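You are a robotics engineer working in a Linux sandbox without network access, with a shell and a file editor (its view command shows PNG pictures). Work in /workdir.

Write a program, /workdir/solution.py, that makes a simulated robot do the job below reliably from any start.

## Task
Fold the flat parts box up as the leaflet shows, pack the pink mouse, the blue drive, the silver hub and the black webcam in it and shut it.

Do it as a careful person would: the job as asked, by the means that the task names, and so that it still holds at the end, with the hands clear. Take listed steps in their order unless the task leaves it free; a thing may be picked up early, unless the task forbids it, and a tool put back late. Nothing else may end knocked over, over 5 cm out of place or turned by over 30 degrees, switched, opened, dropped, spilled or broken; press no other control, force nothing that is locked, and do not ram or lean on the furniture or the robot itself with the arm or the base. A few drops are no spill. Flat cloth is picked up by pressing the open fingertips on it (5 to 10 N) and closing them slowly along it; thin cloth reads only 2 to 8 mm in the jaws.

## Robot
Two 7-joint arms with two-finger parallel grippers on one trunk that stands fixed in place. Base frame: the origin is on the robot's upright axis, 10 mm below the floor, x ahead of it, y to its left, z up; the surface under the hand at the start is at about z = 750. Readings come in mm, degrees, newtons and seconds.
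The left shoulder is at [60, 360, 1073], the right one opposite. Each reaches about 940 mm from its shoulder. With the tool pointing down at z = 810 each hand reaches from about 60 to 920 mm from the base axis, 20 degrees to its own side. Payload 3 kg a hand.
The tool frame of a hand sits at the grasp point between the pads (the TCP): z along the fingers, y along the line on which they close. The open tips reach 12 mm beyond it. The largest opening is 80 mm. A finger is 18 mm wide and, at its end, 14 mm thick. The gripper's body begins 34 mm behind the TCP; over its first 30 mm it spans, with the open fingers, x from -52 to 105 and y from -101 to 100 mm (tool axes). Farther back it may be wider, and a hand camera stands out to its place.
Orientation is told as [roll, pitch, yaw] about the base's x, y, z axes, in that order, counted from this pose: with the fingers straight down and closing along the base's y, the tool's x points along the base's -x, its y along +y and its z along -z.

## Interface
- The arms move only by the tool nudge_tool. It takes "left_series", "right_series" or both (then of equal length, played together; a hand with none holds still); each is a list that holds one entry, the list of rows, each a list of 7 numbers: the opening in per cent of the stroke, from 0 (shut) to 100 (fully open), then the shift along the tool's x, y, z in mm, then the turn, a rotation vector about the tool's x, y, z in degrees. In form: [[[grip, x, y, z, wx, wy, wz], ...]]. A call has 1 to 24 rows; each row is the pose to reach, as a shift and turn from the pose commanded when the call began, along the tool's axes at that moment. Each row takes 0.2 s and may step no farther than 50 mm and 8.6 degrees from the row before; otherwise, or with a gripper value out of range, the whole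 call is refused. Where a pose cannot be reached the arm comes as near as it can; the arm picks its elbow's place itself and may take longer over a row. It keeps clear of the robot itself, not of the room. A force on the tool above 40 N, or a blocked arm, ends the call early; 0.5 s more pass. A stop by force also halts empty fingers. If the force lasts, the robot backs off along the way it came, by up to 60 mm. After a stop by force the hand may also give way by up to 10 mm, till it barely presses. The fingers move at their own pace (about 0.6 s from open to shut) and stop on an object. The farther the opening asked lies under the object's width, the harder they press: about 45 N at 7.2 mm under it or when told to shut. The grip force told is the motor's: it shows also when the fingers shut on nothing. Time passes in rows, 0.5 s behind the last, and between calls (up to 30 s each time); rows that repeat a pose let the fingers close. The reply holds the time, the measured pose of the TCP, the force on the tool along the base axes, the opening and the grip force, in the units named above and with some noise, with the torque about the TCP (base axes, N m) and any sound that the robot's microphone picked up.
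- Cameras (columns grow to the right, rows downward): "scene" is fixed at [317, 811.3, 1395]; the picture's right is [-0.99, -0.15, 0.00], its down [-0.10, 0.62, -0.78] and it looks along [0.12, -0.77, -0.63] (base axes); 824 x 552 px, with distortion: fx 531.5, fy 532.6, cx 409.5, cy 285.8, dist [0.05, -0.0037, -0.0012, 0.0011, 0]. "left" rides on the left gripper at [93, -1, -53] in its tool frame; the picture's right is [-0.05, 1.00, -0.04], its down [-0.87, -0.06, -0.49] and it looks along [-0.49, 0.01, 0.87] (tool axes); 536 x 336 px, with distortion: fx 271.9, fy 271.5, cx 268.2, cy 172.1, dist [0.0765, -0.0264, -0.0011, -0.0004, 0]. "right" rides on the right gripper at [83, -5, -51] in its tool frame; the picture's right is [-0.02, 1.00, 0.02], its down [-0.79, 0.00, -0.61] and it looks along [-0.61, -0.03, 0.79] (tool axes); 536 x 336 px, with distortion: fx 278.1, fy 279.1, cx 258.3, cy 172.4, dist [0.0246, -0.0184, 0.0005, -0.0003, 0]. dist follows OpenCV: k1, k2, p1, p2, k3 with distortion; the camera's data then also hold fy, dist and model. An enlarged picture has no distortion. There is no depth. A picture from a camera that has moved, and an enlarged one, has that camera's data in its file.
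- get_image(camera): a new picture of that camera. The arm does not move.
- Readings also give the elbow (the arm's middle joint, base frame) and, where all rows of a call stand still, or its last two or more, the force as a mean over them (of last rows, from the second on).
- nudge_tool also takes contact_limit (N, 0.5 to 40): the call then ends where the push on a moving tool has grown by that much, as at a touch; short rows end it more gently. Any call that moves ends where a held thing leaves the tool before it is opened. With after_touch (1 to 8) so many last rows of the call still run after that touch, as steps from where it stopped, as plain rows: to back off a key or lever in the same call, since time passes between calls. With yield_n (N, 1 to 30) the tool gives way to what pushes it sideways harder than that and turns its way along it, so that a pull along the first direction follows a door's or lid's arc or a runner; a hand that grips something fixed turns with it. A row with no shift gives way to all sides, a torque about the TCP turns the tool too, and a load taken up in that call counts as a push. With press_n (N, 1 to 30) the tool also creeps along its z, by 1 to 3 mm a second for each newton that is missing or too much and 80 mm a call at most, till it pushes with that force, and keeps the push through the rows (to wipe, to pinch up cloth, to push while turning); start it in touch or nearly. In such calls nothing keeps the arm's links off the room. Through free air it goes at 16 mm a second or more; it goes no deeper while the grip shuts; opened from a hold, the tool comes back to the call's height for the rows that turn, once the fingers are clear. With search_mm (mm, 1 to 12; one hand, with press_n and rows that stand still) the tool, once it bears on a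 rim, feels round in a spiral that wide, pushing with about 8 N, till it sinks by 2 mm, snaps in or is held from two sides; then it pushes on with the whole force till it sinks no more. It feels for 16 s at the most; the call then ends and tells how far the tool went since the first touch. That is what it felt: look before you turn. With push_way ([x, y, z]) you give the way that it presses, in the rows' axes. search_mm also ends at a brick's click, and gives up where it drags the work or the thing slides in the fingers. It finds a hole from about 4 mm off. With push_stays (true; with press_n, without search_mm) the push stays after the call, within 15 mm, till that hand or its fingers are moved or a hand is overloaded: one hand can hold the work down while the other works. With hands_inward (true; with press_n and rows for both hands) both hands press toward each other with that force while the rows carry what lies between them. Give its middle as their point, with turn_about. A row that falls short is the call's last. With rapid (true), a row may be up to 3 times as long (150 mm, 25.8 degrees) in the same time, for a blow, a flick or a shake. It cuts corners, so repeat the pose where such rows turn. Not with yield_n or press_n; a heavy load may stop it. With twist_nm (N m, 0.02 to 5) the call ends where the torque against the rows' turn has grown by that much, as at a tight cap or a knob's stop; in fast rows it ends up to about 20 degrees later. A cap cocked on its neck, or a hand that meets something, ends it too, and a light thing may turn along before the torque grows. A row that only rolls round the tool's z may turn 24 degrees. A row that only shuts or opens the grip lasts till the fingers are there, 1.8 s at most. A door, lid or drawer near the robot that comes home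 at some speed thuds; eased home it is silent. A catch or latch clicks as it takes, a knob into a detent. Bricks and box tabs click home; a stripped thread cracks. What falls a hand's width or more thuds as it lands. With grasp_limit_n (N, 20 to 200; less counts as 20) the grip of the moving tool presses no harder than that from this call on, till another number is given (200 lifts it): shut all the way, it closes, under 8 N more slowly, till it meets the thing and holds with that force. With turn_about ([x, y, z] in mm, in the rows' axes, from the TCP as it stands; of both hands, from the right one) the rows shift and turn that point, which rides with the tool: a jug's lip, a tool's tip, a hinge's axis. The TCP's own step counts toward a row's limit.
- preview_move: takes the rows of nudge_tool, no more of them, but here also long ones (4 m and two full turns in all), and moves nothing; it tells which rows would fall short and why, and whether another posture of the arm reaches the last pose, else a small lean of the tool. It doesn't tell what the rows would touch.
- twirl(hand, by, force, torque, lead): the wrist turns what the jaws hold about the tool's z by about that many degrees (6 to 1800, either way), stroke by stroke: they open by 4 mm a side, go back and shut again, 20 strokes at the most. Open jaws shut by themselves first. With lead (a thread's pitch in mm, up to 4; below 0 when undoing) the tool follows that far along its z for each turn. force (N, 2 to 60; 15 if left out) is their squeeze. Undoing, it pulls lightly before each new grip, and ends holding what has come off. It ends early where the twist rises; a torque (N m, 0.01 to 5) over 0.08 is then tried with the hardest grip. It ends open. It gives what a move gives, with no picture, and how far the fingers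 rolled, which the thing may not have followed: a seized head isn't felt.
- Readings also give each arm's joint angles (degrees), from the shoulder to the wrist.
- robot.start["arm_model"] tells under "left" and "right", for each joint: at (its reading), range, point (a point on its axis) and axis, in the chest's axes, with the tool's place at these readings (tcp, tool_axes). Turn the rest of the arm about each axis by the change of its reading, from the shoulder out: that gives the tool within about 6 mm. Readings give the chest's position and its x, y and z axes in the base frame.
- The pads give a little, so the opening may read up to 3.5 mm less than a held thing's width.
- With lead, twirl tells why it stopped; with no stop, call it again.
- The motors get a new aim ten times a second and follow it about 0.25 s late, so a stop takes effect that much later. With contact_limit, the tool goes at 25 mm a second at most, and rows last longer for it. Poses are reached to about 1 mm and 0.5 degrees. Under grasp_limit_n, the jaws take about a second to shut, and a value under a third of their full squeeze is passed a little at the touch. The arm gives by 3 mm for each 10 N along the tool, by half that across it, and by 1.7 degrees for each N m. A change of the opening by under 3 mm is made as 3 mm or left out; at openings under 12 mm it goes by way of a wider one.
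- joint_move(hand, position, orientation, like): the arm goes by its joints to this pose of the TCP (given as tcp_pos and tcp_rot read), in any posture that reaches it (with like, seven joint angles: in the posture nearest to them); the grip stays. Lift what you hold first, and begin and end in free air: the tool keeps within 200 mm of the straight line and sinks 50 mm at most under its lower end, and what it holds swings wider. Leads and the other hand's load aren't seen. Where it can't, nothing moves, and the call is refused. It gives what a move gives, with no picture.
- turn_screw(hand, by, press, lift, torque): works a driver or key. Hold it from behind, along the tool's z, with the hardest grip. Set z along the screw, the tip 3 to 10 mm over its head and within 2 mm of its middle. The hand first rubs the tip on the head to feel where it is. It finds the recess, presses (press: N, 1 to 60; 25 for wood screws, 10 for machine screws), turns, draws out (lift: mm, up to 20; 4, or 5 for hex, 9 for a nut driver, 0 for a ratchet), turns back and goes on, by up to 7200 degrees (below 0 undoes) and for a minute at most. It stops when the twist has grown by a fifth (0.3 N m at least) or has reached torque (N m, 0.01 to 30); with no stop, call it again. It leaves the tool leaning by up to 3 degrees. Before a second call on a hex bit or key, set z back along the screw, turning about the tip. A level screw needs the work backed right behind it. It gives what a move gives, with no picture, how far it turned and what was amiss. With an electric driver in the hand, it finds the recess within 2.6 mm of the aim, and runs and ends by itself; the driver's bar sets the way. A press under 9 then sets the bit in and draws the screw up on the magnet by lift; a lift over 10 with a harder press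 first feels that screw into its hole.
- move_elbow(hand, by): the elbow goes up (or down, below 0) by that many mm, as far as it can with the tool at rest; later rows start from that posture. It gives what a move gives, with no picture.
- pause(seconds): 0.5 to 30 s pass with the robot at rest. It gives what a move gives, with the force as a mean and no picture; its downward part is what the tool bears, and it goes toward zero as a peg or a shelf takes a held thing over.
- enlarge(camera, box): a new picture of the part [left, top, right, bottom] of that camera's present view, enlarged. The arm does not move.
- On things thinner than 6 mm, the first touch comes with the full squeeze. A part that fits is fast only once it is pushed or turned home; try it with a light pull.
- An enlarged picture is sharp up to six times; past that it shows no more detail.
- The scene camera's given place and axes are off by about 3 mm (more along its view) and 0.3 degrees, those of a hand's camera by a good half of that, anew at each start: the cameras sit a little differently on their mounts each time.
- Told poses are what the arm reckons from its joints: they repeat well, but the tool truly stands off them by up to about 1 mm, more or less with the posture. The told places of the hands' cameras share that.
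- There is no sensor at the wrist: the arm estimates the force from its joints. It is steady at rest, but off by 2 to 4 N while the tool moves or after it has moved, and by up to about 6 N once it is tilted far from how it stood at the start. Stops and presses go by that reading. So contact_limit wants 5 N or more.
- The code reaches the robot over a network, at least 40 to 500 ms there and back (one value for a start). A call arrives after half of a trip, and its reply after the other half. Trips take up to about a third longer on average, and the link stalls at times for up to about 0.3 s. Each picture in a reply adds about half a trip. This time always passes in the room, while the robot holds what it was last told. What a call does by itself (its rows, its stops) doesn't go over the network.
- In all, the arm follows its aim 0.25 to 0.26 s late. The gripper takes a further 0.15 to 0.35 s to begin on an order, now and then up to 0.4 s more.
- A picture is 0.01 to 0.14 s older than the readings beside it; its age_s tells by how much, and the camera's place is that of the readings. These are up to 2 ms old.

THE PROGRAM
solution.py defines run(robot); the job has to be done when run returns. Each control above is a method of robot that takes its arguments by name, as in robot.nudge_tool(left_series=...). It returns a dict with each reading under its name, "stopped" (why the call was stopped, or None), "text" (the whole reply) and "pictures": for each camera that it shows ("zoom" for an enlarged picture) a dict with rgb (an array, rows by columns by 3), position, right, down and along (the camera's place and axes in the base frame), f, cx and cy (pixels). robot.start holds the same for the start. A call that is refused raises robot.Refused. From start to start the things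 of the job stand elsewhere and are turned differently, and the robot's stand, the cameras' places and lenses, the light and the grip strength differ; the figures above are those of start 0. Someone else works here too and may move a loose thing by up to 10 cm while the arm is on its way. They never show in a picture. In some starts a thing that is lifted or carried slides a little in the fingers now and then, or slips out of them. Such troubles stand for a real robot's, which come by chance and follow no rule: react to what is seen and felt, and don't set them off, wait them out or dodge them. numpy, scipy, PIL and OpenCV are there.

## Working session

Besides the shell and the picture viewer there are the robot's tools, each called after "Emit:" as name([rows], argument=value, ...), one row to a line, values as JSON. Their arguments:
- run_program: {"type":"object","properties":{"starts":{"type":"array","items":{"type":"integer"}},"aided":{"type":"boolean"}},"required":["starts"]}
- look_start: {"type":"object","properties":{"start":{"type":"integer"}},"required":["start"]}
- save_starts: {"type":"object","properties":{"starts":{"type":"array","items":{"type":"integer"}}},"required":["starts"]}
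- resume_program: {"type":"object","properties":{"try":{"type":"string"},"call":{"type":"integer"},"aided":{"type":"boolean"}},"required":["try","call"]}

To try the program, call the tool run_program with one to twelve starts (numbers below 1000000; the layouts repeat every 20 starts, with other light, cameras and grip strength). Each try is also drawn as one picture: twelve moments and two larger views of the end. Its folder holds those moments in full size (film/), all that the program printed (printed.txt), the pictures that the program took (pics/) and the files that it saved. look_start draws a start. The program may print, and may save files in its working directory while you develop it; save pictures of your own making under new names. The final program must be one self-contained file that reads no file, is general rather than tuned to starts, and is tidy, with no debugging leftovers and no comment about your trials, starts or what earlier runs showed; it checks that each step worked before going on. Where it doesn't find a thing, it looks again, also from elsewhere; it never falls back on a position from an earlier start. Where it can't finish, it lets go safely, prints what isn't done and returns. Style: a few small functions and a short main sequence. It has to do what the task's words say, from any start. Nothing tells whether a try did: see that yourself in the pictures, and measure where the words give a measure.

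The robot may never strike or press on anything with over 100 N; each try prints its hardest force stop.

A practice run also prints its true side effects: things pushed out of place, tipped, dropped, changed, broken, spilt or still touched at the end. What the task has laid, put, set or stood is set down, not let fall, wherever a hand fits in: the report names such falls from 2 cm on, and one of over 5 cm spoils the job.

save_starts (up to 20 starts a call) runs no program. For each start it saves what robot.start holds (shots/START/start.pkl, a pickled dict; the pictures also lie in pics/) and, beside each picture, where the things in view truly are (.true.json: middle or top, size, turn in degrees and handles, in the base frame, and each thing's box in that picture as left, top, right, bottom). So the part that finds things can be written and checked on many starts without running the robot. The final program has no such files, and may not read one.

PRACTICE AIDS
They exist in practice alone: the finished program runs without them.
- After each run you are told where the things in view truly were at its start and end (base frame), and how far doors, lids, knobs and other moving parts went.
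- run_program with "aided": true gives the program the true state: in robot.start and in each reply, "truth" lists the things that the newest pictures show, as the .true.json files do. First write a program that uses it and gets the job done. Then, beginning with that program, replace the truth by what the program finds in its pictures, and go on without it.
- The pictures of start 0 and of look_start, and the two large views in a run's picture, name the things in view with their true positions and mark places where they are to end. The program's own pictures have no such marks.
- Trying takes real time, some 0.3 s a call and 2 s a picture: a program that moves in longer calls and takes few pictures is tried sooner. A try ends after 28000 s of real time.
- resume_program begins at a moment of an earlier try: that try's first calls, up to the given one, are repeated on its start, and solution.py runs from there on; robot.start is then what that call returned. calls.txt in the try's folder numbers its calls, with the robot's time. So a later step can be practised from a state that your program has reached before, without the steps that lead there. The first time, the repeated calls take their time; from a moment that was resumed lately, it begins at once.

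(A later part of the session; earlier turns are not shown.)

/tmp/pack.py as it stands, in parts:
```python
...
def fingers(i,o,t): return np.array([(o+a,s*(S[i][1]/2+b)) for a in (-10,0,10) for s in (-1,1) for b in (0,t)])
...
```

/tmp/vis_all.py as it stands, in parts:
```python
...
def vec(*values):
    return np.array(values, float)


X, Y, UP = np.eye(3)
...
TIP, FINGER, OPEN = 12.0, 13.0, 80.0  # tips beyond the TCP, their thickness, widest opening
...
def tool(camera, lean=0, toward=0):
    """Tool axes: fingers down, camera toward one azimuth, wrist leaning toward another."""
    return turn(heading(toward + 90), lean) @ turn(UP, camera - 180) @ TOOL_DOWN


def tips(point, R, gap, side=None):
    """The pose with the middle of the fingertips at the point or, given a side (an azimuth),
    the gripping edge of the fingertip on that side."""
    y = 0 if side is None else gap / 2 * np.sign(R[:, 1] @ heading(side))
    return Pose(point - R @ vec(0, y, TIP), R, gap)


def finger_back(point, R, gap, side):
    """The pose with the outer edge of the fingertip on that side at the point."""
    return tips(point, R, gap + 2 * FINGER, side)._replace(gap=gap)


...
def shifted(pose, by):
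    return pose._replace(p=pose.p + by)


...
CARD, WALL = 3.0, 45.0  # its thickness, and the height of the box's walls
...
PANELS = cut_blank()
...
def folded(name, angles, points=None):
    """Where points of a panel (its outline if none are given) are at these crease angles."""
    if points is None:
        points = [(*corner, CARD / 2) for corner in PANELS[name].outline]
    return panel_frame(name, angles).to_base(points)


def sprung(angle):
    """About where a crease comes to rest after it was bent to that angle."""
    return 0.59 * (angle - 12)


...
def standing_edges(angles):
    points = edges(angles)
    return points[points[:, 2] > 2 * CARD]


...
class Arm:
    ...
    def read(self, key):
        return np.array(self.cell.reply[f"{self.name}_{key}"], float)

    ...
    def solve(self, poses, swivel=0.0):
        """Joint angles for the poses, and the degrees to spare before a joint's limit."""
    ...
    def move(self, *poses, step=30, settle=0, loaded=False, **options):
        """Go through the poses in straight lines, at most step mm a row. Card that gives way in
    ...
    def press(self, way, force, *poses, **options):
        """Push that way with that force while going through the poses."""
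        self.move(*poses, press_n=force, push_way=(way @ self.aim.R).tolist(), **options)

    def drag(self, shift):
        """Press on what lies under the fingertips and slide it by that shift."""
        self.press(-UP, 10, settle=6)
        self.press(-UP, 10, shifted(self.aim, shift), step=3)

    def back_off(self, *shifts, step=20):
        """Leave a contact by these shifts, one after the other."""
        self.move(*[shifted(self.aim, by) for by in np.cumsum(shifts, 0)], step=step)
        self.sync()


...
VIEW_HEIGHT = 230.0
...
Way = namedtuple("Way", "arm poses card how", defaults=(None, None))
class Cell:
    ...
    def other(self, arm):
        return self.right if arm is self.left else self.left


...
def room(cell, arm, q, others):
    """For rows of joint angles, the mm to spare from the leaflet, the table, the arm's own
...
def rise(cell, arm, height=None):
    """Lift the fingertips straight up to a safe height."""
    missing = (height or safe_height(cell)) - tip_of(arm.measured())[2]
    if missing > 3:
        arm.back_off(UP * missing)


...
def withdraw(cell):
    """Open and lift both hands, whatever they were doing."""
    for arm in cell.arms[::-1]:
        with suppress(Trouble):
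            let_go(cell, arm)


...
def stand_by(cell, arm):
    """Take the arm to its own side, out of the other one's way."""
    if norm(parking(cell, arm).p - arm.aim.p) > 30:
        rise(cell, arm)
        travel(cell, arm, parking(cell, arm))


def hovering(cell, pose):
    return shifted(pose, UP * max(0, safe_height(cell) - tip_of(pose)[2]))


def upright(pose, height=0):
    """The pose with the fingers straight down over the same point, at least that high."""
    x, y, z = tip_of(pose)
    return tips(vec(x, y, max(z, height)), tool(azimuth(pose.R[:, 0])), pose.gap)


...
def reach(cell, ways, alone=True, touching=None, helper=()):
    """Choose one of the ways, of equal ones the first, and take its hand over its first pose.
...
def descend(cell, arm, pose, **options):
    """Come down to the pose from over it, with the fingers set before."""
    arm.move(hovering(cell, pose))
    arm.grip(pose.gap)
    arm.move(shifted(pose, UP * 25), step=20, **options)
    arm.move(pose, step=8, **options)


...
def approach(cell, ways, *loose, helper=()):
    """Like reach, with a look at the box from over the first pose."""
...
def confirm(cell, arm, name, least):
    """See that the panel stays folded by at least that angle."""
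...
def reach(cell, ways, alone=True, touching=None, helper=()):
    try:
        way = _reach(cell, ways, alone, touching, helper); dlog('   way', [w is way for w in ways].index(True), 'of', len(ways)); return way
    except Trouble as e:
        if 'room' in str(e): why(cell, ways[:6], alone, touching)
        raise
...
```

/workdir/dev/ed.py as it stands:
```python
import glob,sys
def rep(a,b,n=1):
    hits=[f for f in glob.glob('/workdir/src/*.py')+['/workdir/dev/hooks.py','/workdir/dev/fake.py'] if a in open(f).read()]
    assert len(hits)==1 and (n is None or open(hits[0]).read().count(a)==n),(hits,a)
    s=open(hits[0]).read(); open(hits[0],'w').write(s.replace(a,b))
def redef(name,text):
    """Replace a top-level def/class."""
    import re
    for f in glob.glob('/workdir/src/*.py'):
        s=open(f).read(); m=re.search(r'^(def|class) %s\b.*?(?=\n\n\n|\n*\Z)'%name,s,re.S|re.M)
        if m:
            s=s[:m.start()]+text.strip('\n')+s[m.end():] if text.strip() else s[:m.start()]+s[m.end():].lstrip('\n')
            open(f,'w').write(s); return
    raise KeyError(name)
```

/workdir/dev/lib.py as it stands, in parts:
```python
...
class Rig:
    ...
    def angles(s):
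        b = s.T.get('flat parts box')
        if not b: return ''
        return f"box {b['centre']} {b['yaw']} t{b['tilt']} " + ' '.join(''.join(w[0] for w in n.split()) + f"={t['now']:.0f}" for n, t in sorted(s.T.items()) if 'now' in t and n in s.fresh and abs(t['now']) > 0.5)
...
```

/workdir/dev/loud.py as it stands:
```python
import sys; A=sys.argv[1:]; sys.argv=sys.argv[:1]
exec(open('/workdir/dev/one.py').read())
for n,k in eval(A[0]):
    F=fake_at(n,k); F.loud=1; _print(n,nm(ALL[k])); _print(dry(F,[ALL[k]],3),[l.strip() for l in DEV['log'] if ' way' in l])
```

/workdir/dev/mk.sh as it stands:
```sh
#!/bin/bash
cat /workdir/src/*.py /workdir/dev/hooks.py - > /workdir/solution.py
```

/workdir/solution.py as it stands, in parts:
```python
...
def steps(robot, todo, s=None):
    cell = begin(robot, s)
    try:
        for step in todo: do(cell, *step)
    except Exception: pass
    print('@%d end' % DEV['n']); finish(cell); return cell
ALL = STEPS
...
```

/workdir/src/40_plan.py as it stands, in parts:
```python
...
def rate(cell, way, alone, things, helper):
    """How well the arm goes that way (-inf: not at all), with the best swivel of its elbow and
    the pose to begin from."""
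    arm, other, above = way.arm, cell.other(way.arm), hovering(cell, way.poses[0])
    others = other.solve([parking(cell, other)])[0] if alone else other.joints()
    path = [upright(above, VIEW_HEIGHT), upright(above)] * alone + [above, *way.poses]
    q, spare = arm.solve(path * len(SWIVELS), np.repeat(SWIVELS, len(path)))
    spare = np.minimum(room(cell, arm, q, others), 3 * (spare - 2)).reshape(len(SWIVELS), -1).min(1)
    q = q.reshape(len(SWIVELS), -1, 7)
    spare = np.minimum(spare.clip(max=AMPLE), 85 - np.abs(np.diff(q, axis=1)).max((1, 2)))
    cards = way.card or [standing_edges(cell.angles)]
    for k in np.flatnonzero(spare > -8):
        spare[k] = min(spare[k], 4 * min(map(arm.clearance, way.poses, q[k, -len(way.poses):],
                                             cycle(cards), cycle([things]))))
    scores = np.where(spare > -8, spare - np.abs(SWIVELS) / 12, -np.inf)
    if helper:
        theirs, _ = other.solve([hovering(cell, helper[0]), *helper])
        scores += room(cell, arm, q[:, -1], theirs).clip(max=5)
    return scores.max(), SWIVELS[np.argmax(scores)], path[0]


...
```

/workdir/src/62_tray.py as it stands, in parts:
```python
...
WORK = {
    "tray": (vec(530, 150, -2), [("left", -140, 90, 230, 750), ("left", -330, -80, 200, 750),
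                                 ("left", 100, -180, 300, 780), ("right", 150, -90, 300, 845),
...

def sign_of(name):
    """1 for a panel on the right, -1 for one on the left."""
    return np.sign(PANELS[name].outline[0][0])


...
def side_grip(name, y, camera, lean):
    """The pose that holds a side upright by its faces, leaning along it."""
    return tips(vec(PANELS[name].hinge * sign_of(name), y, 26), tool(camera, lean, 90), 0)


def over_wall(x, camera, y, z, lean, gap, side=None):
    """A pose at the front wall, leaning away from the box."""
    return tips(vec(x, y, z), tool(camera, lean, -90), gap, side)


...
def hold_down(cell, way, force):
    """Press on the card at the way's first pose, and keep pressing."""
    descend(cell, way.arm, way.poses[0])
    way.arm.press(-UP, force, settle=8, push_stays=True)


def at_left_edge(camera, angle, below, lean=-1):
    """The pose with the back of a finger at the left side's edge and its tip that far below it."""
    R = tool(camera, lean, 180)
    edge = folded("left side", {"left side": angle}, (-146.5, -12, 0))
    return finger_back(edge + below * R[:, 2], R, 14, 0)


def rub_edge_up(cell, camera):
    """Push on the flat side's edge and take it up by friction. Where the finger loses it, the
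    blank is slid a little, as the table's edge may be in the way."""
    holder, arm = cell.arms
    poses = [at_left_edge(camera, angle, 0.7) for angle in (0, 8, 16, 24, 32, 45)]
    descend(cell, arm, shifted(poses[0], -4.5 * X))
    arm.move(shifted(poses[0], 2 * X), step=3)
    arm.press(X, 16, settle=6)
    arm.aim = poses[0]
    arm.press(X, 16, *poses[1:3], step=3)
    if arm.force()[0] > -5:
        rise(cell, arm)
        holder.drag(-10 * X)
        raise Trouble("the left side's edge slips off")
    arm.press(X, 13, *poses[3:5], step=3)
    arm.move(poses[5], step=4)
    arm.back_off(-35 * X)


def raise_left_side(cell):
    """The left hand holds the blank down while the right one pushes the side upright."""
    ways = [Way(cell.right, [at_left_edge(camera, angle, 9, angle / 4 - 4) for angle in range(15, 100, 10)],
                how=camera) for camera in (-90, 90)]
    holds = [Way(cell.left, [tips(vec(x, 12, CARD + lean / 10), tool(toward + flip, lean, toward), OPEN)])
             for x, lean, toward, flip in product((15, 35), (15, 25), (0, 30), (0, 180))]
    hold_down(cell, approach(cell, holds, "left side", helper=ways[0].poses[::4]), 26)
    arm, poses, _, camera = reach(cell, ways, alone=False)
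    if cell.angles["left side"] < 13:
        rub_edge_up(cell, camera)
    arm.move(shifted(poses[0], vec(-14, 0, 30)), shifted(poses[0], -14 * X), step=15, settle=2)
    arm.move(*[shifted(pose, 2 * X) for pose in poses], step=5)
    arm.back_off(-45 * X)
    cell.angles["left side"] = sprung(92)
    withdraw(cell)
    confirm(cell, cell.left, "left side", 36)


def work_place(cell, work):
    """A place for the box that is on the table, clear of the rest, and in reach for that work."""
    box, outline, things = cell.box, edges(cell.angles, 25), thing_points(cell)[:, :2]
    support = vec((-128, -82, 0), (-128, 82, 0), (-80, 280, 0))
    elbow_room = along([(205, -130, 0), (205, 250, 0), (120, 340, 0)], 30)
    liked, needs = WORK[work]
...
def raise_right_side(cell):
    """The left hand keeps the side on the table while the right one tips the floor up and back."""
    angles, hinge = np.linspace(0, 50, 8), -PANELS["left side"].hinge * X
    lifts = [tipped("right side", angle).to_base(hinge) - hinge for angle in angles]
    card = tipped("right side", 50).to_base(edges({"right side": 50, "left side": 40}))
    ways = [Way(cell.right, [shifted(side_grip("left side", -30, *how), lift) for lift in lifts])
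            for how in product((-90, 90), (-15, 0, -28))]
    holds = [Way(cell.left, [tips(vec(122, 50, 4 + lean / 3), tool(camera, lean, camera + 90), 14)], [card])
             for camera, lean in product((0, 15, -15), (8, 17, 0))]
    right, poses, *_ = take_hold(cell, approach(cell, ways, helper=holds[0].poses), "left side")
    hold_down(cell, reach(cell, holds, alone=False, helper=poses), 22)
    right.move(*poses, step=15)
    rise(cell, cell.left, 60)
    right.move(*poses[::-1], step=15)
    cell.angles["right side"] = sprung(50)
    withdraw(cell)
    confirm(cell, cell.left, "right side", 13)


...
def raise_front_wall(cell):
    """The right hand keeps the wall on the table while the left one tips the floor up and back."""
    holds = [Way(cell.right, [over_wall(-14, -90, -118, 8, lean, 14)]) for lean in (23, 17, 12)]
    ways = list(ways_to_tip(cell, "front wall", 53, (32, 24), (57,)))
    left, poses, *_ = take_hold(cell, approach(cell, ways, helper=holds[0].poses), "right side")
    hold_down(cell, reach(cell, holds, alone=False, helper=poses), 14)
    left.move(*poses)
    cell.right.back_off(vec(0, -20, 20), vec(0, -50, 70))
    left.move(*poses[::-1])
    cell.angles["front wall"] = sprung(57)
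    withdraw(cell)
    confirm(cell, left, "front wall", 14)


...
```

```bash
cd /workdir && export OMP_NUM_THREADS=1
cat > src/80_shut.py <<'E'
# ---------------------------------------------------------------- shutting

def behind_lid(wall, lid):
    """The pose that pushes the lid at its far end with the sides of both fingers."""
    R = tool(90, 20, 90)
    return tips(folded("lid", {"back wall": wall, "lid": lid}, (0, 269, -9)) + 8 * R[:, 2], R, OPEN)


def astride_hinge(camera, lid):
    """The pose with one finger as a stop behind the back wall and the other one on the lid."""
    return tips(vec(0, 84, 36), tool(camera, 98 - lid, 90), OPEN, 90)


def before_box(y, z):
    return over_wall(0, -90, y, z, 30, OPEN)


def before_flap(lid, flap):
    """The pose of the right hand whose fingertips hold the flap at these crease angles."""
    _, y, z = folded("flap", {"back wall": 90, "lid": lid, "flap": flap}, (0, 306, 0))
    return before_box(y - 7.8, z - 4.5)


def way_to_shut(cell, camera):
    rest = cell.angles["back wall"], cell.angles["lid"]
    pushes = [behind_lid(*stage) for stage in (rest, (50, 3), (70, 6), (89, 12), (90, 28))
              if sum(stage) >= sum(rest)]
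    turned = finger_back(folded("lid", {"back wall": 90, "lid": 40}, (0, 249, 0)), tool(camera, 30, 90), OPEN, -90)
    return Way(cell.left, [shifted(pushes[0], 40 * Y), *pushes, turned, shifted(astride_hinge(camera, 52), 9 * Y),
                           astride_hinge(camera, 56)], [standing_edges({})], camera)


def swing_lid_over(cell):
    """The right hand holds the box down while the left one pushes the lid half shut."""
    hold_down(cell, approach(cell, [Way(cell.right, [before_box(-71, 52)])], "back wall", "lid", "flap"), 18)
    left, poses, _, camera = reach(cell, [way_to_shut(cell, camera) for camera in (180, 0)], alone=False)
    descend(cell, left, poses[0])
    cell.angles.update({"back wall": sprung(90), "lid": sprung(40)})
    left.move(*poses[:-2], step=12)
    cell.right.back_off(10 * UP, -40 * Y)
    left.move(*poses[-2:], step=8)
    return camera


def tuck_flap(cell, camera):
    """The right hand guides the flap in behind the front wall while the left one shuts the lid."""
    left, right = cell.arms
    right.move(before_box(-115, 150))
    right.move(*[before_flap(56, flap) for flap in range(0, 106, 15)], step=8)
    for lid in (60, 64, 68, 72, 76, 79, 82):
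        right.move(before_flap(min(lid, 74), 110), step=5)
        left.move(astride_hinge(camera, lid), step=2)
    right.back_off(-60 * Y)
    left.move(astride_hinge(camera, 88), step=2)
    left.press(-UP, 15, settle=9)
    left.back_off(vec(0, 4, 8))
    rise(cell, left, VIEW_HEIGHT)
    cell.angles = dict.fromkeys(PANELS, 90.0)


def shut(cell):
    tuck_flap(cell, swing_lid_over(cell))
    confirm(cell, cell.left, "lid", 84)
    for arm in cell.arms:
        stand_by(cell, arm)


E
python3 - <<'E'
exec(open('dev/ed.py').read())
rep('side_grip("left side", -30, *how)','side_grip("left side", -52, *how)')
rep("""    holds = [Way(cell.right, [over_wall(-14, -90, -118, 8, lean, 14)]) for lean in (23, 17, 12)]""",
"""    holds = [Way(cell.right, [over_wall(x, -90, -118, 8, lean, 14)])
             for lean, x in product((23, 17, 12), (-14, 20, -45))]""")
rep('''(32, 24), (57,)))''','''(32, 24), (57, 51)))''')
rep("""    descend(cell, arm, shifted(poses[0], -4.5 * X))
    arm.move(shifted(poses[0], 2 * X), step=3)""","""    arm.move(shifted(poses[0], vec(-4.5, 0, 40)), shifted(poses[0], -4.5 * X), step=10)
    arm.move(shifted(poses[0], 2 * X), step=3)""")
rep("""        rise(cell, arm)
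        holder.drag(-10 * X)""","""        arm.back_off(40 * UP, ASIDE)
        holder.drag(-10 * X)""")
rep("""    arm.back_off(-35 * X)
""","""    arm.back_off(-35 * X)
""")
redef("raise_left_side",'''
def raise_left_side(cell):
    """The left hand holds the blank down while the right one pushes the side upright."""
    def pushing(camera):
        poses = [at_left_edge(camera, angle, 9, angle / 4 - 4) for angle in range(15, 100, 10)]
        coming = [shifted(poses[0], by - 14 * X) for by in (ASIDE + 36 * UP, 36 * UP, 0)]
        return Way(cell.right, coming + [shifted(pose, 2 * X) for pose in poses], how=camera)

    ways = [pushing(-90), pushing(90)]
    holds = [Way(cell.left, [tips(vec(x, 12, CARD + lean / 10), tool(toward + flip, lean, toward), OPEN)])
             for x, lean, toward, flip in product((15, 35), (15, 25), (0, 30), (0, 180))]
    hold_down(cell, approach(cell, holds, "left side", helper=ways[0].poses[1::2]), 26)
    arm, poses, _, camera = reach(cell, ways, alone=False)
    descend(cell, arm, poses[0])
    if cell.angles["left side"] < 13:
        rub_edge_up(cell, camera)
    arm.move(*poses[1:3], step=15, settle=2)
    arm.move(*poses[3:], step=5)
    arm.back_off(-35 * X, ASIDE)
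    cell.angles["left side"] = sprung(92)
    withdraw(cell)
    confirm(cell, cell.left, "left side", 36)
''')
rep('''

def sign_of(name):''','''ASIDE = vec(-30, -40, 0)  # takes the right hand from the left side out from under the left arm


def sign_of(name):''')
E
sed -n 8,16p src/62_tray.py; python3 dev/one.py "range(20)" "[1,3,10,25]"
```

```text
                                 ("right", -250, -80, 200, 720)]),
    "lid": (vec(540, 150, -14), [("left", -100, 215, 335, 750), ("left", 100, -170, 300, 760),
                                 ("left", 214, 378, 300, 772), ("right", 0, -70, 300, 750)]),
}
ASIDE = vec(-30, -40, 0)  # takes the right hand from the left side out from under the left arm


def sign_of(name):
    """1 for a panel on the right, -1 for one on the left."""
0 w4,0:17 w2,1:-1 w4,0:39 w0,0:4 | 1 w4,0:3 w2,1:2 w4,0:31 w0,0:4 | 2 w4,0:10 w2,1:3 w4,0:17 s/tuck_fl-9 w0,0:-9 | 3 w4,0:13 w2,1:2 w4,0:27 w0,0:4 | 4 rls/rub_edg-19 w6,0:-19 w2,1:3 w4,2:12 w0,0:1 | 5 w6,0:19 w2,1:2 w4,1:21 w0,0:4 | 6 w6,0:4 w2,1:5 w4,1:24 w0,0:4 | 7 w4,0:18 w2,1:1 w4,1:1 w0,0:4 | 8 w4,0:13 w2,1:2 w4,0:19 w0,0:4 | 9 w4,0:18 w2,1:-1 w4,0:36 w0,0:4 | 10 w4,0:14 w2,1:2 w4,0:39 w0,0:4 | 11 w4,0:15 w2,1:7 w4,1:21 s/tuck_fl-10 w0,0:-10 | 12 w4,0:17 w2,1:-1 w4,0:28 w0,0:-3 | 13 w4,0:18 w2,1:2 w4,1:19 w0,0:-3 | 14 w4,0:17 w2,1:1 w4,0:10 w0,0:4 | 15 w4,0:11 w2,1:2 w4,0:34 w0,0:-0 | 16 w4,0:17 w2,1:2 w4,4:17 s/tuck_fl-12 w0,0:-12 | 17 w6,0:9 w2,1:2 w4,0:29 w0,0:4 | 18 w4,0:17 w2,1:3 w4,0:33 w0,0:4 | 19 w4,0:17 w2,1:1 w4,0:35 s/tuck_fl-10 w0,0:-10
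```

```bash
cd /workdir && export OMP_NUM_THREADS=1 && python3 - <<'E'
exec(open('dev/ed.py').read())
rep("""    holds = [Way(cell.left, [tips(vec(x, 12, CARD + lean / 10), tool(toward + flip, lean, toward), OPEN)])
             for x, lean, toward, flip in product((15, 35), (15, 25), (0, 30), (0, 180))]""",
"""    holds = [Way(cell.left, [tips(vec(20, 12, CARD + lean / 10), tool(toward + flip, lean, toward), OPEN)])
             for toward, lean, flip in product((0, 30, 60), (15, 25), (0, 180))]""")
rep('''(32, 24), (57, 51)))''','''(32, 24), (55, 50)))''')
rep('("left", -140, 90, 230, 750)','("left", -140, 90, 310, 750)')
E
python3 dev/one.py "range(20)" "[1,10]"; python3 dev/loud.py "[(16,25)]" | tail -22
```

```text
0 w2,0:22 w4,0:41 | 1 w2,0:7 w4,0:34 | 2 w2,0:14 w4,0:20 | 3 w2,0:13 w4,0:21 | 4 rls/rub_edg-18 w6,0:-18 w4,2:16 | 5 w2,0:22 w4,1:24 | 6 w6,0:8 w4,1:27 | 7 w2,0:22 w4,1:4 | 8 w2,0:16 w4,0:21 | 9 w2,0:22 w4,0:38 | 10 w2,0:18 w4,0:41 | 11 w2,0:17 w4,1:24 | 12 w2,0:22 w4,0:28 | 13 w2,0:22 w4,1:22 | 14 w2,0:22 w4,0:13 | 15 w2,0:15 w4,0:38 | 16 w2,0:15 w4,4:20 | 17 w6,0:12 w4,0:31 | 18 w2,0:22 w4,0:35 | 19 w2,0:22 w4,0:37
16 s
   left tuck_flap shut 1 [1.] [-0. 50. 60.] [  9.  20.  10. 140.  45.  22. -28.] 
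   right tuck_flap shut 1 [1.] [ -0. -79.  68.] [ 20.  35.  26. 121.  50.   9. -95.] 
   left tuck_flap shut -12 [-12.] [-0. 49. 59.] [ 12.  20.   7. 140.  40.  20. -23.] 
   right back_off tuck_flap 3 [ 3. 34.] [  -0. -139.   68.] [   9.   32.   32.  128.   55.    8. -105.] 
['s/tuck_fl-12'] ['way 0 of 1', 'way 0 of 2', 'way 0 of 4']
```

```bash
cd /workdir && export OMP_NUM_THREADS=1 && python3 - <<'E'
exec(open('dev/ed.py').read())
rep("""        theirs, _ = other.solve([hovering(cell, helper[0]), *helper])
        scores += room(cell, arm, q[:, -1], theirs).clip(max=5)""",
"""        theirs, _ = other.solve([hovering(cell, helper[0]), *helper])
        scores += np.minimum(room(cell, arm, q[:, -len(way.poses)], theirs[0]),
                             room(cell, arm, q[:, -1], theirs[1:])).clip(max=5)""")
redef("way_to_shut",'''
def way_to_shut(cell, camera):
    """The left hand's poses: up to where the box needs no holding, on to half shut, and to nearly shut."""
    rest = cell.angles["back wall"], cell.angles["lid"]
    pushes = [behind_lid(*stage) for stage in (rest, (50, 3), (70, 6), (89, 12), (90, 28))
              if sum(stage) >= sum(rest)]
    on_lid = folded("lid", {"back wall": 90, "lid": 40}, (0, 249, 0))
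    up = [shifted(pushes[0], 40 * Y), *pushes, finger_back(on_lid, tool(camera, 30, 90), OPEN, -90)]
    over = [shifted(astride_hinge(camera, 52), 9 * Y), astride_hinge(camera, HALF_SHUT)]
    down = [astride_hinge(camera, lid) for lid in TUCKING]
    return Way(cell.left, up + over + down, [standing_edges({})], (up, over, down))
''')
redef("swing_lid_over",'''
def swing_lid_over(cell, up, over):
    descend(cell, cell.left, up[0])
    cell.angles.update({"back wall": sprung(90), "lid": sprung(HALF_SHUT)})
    cell.left.move(*up, step=12)
    cell.right.back_off(10 * UP, -40 * Y)
    cell.left.move(*over, step=8)
''')
redef("tuck_flap",'''
def tuck_flap(cell, down):
    """The right hand guides the flap in behind the front wall while the left one brings the lid down."""
    left, right = cell.arms
    right.move(before_box(-115, 150))
    right.move(*[before_flap(HALF_SHUT, flap) for flap in range(0, 106, 15)], step=8)
    for lid, pose in zip(TUCKING, down):
        right.move(before_flap(min(lid, 74), 110), step=5)
        left.move(pose, step=2)
    right.back_off(-60 * Y)
    left.move(shifted(down[-1], -7 * UP), step=2)
    left.press(-UP, 15, settle=9)
    left.back_off(vec(0, 4, 8))
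    rise(cell, left, VIEW_HEIGHT)
    cell.angles = dict.fromkeys(PANELS, 90.0)
''')
redef("shut",'''
def shut(cell):
    """The right hand holds the box down till the left one has pushed the lid over."""
    hold_down(cell, approach(cell, [Way(cell.right, [before_box(-71, 52)])], "back wall", "lid", "flap"), 18)
    up, over, down = reach(cell, [way_to_shut(cell, camera) for camera in (180, 0)], alone=False).how
    swing_lid_over(cell, up, over)
    tuck_flap(cell, down)
    confirm(cell, cell.left, "lid", 84)
    for arm in cell.arms:
        stand_by(cell, arm)
''')
rep('''def behind_lid(wall, lid):''','''HALF_SHUT, TUCKING = 56, (60, 64, 68, 72, 76, 79, 82)  # angles of the lid's crease


def behind_lid(wall, lid):''')
E
python3 dev/one.py "range(20)" "[3,10,25]"; python3 dev/loud.py "[(4,1)]" | tail -22
```

```text
0 w2,1:-1 w0,0:5 w0,0:4 | 1 w2,1:2 w0,0:1 w0,0:4 | 2 w2,1:3 w0,1:9 w0,0:-0 | 3 w2,1:2 w0,0:-2 w0,0:4 | 4 w2,1:3 w4,2:16 w0,0:1 | 5 w2,1:2 w0,1:0 w0,0:4 | 6 w2,1:5 w0,1:4 w0,0:4 | 7 w2,1:1 rfw/raise_f-23 w0,1:-23 w0,0:4 | 8 w2,1:2 w0,0:-2 w0,0:4 | 9 w2,1:-1 w0,0:17 w0,0:4 | 10 w2,1:2 w0,0:3 w0,0:4 | 11 w2,1:7 w0,1:-0 w0,0:-5 | 12 w2,1:-1 w0,0:17 w0,0:-3 | 13 w2,1:2 w0,1:-2 w0,0:0 | 14 w2,1:1 rfw/raise_f-20 w0,0:-20 w0,0:4 | 15 w2,1:2 w0,1:-5 w0,0:-0 | 16 w2,1:2 w0,2:5 w0,0:-5 | 17 w2,1:2 w0,0:-0 w0,0:4 | 18 w2,1:3 w0,0:14 w0,0:4 | 19 w2,1:1 w0,1:7 w0,0:-4
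4 rls
   right rub_edge_up raise_left_side -5 [39. 21.  2. -5.  2. 11.] [-171.  -12.   12.] [ 51.  59.   0.  75.   1.  46. -31.] 
   right rub_edge_up raise_left_side 7 [9. 7.] [-164.  -12.   12.] [ 51.  60.   0.  74.   1.  47. -32.] 
   right press rub_edge_up 7 [7. 7. 7.] [-164.  -12.   12.] [ 51.  60.   0.  74.   1.  47. -32.] 
   right press rub_edge_up -1 [ 4.  1. -1.] [-163.  -12.   24.] [ 50.  58.   0.  74.   1.  48. -32.] 
   right press rub_edge_up -11 [ -4.  -7. -11.] [-158.  -12.   36.] [ 50.  57.   0.  74.   1.  49. -32.] 
   right rub_edge_up raise_left_side -18 [-13. -18.] [-152.  -12.   44.] [ 50.  57.   0.  73.   1.  50. -32.] 
   right back_off rub_edge_up 8 [8.] [-187.  -12.   44.] [ 52.  54.   1.  80.   1.  47. -30.] 
   right raise_left_side dry 6 [ 6. 17. 17.] [-179.  -12.   15.] [ 52.  57.   0.  78.   0.  45. -30.] 
   right raise_left_side dry 6 [12.  6.  8. 11. 13. 15. 16. 18. 20. 17.] [-117.  -12.   43.] [ 60.  57. -13.  78. -11.  36. -20.] 
['rls/rub_edg-18'] ['way 6 of 12', 'way 0 of 2', 'way 0 of 4']
```

```bash
cd /workdir && export OMP_NUM_THREADS=1 && python3 - <<'E'
exec(open('dev/ed.py').read())
rep("cell.right.back_off(vec(0, -20, 20), vec(0, -50, 70))","cell.right.back_off(vec(0, -25, 20), vec(0, -55, 30))")
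rep('''def at_left_edge(camera, angle, below, lean=-1):''','''def at_left_edge(camera, angle, below):''')
rep('''    R = tool(camera, lean, 180)
''','''    R = tool(camera, max(angle / 4 - 4, -1), 180)
''')
rep("at_left_edge(camera, angle, 9, angle / 4 - 4)","at_left_edge(camera, angle, 9)")
E
python3 dev/one.py "[4,7,14,1]" "[1,10]"; python3 dev/loud.py "[(7,10),(14,10)]" | tail -22
```

```text
4 w6,0:-5 w4,2:16 | 7 w2,0:22 rfw/raise_f-15 w0,1:-15 | 14 w2,0:22 rfw/raise_f-14 w0,0:-14 | 1 w2,0:15 w0,0:1
7 rfw
   left raise_front_wall dry -13 [ 35.  46.  56.  53.  34.  19.   5. -13.] [101. -29. 139.] [ 44.  27. -17. 114. -16.  53. -49.] 
   right back_off raise_front_wall -15 [-15. -13.  -3.] [  20. -203.   69.] [  2.  32.  32. 132.  23.  11. -87.] 
   left raise_front_wall dry -3 [-3. 25. 49. 71. 65. 56. 46. 35.] [101.  59.  36.] [ -12.   34.   22.  126.   51.   26. -129.] 
['rfw/raise_f-15'] ['way 0 of 8', 'way 1 of 9', 'way 0 of 4']
14 rfw
   left raise_front_wall dry -10 [ 36.  47.  57.  47.  30.  16.   4. -10.] [101. -29. 139.] [ 45.  24. -16. 115. -15.  56. -46.] 
   right back_off raise_front_wall -14 [-13. -14.  -6.] [ -14. -203.   69.] [   2.   24.   34.  139.   39.   11. -100.] 
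   left raise_front_wall dry -6 [-6. 20. 45. 66. 66. 57. 47. 36.] [102.  59.  36.] [  -8.   30.   21.  130.   58.   25. -131.] 
['rfw/raise_f-14'] ['way 0 of 8', 'way 0 of 9', 'way 0 of 4']
```

```bash
cd /workdir && dev/mk.sh <<'E'
def run(robot): steps(robot, ALL)
E
python3 -c "import ast;ast.parse(open('solution.py').read())"
```

```text
(no output)
```

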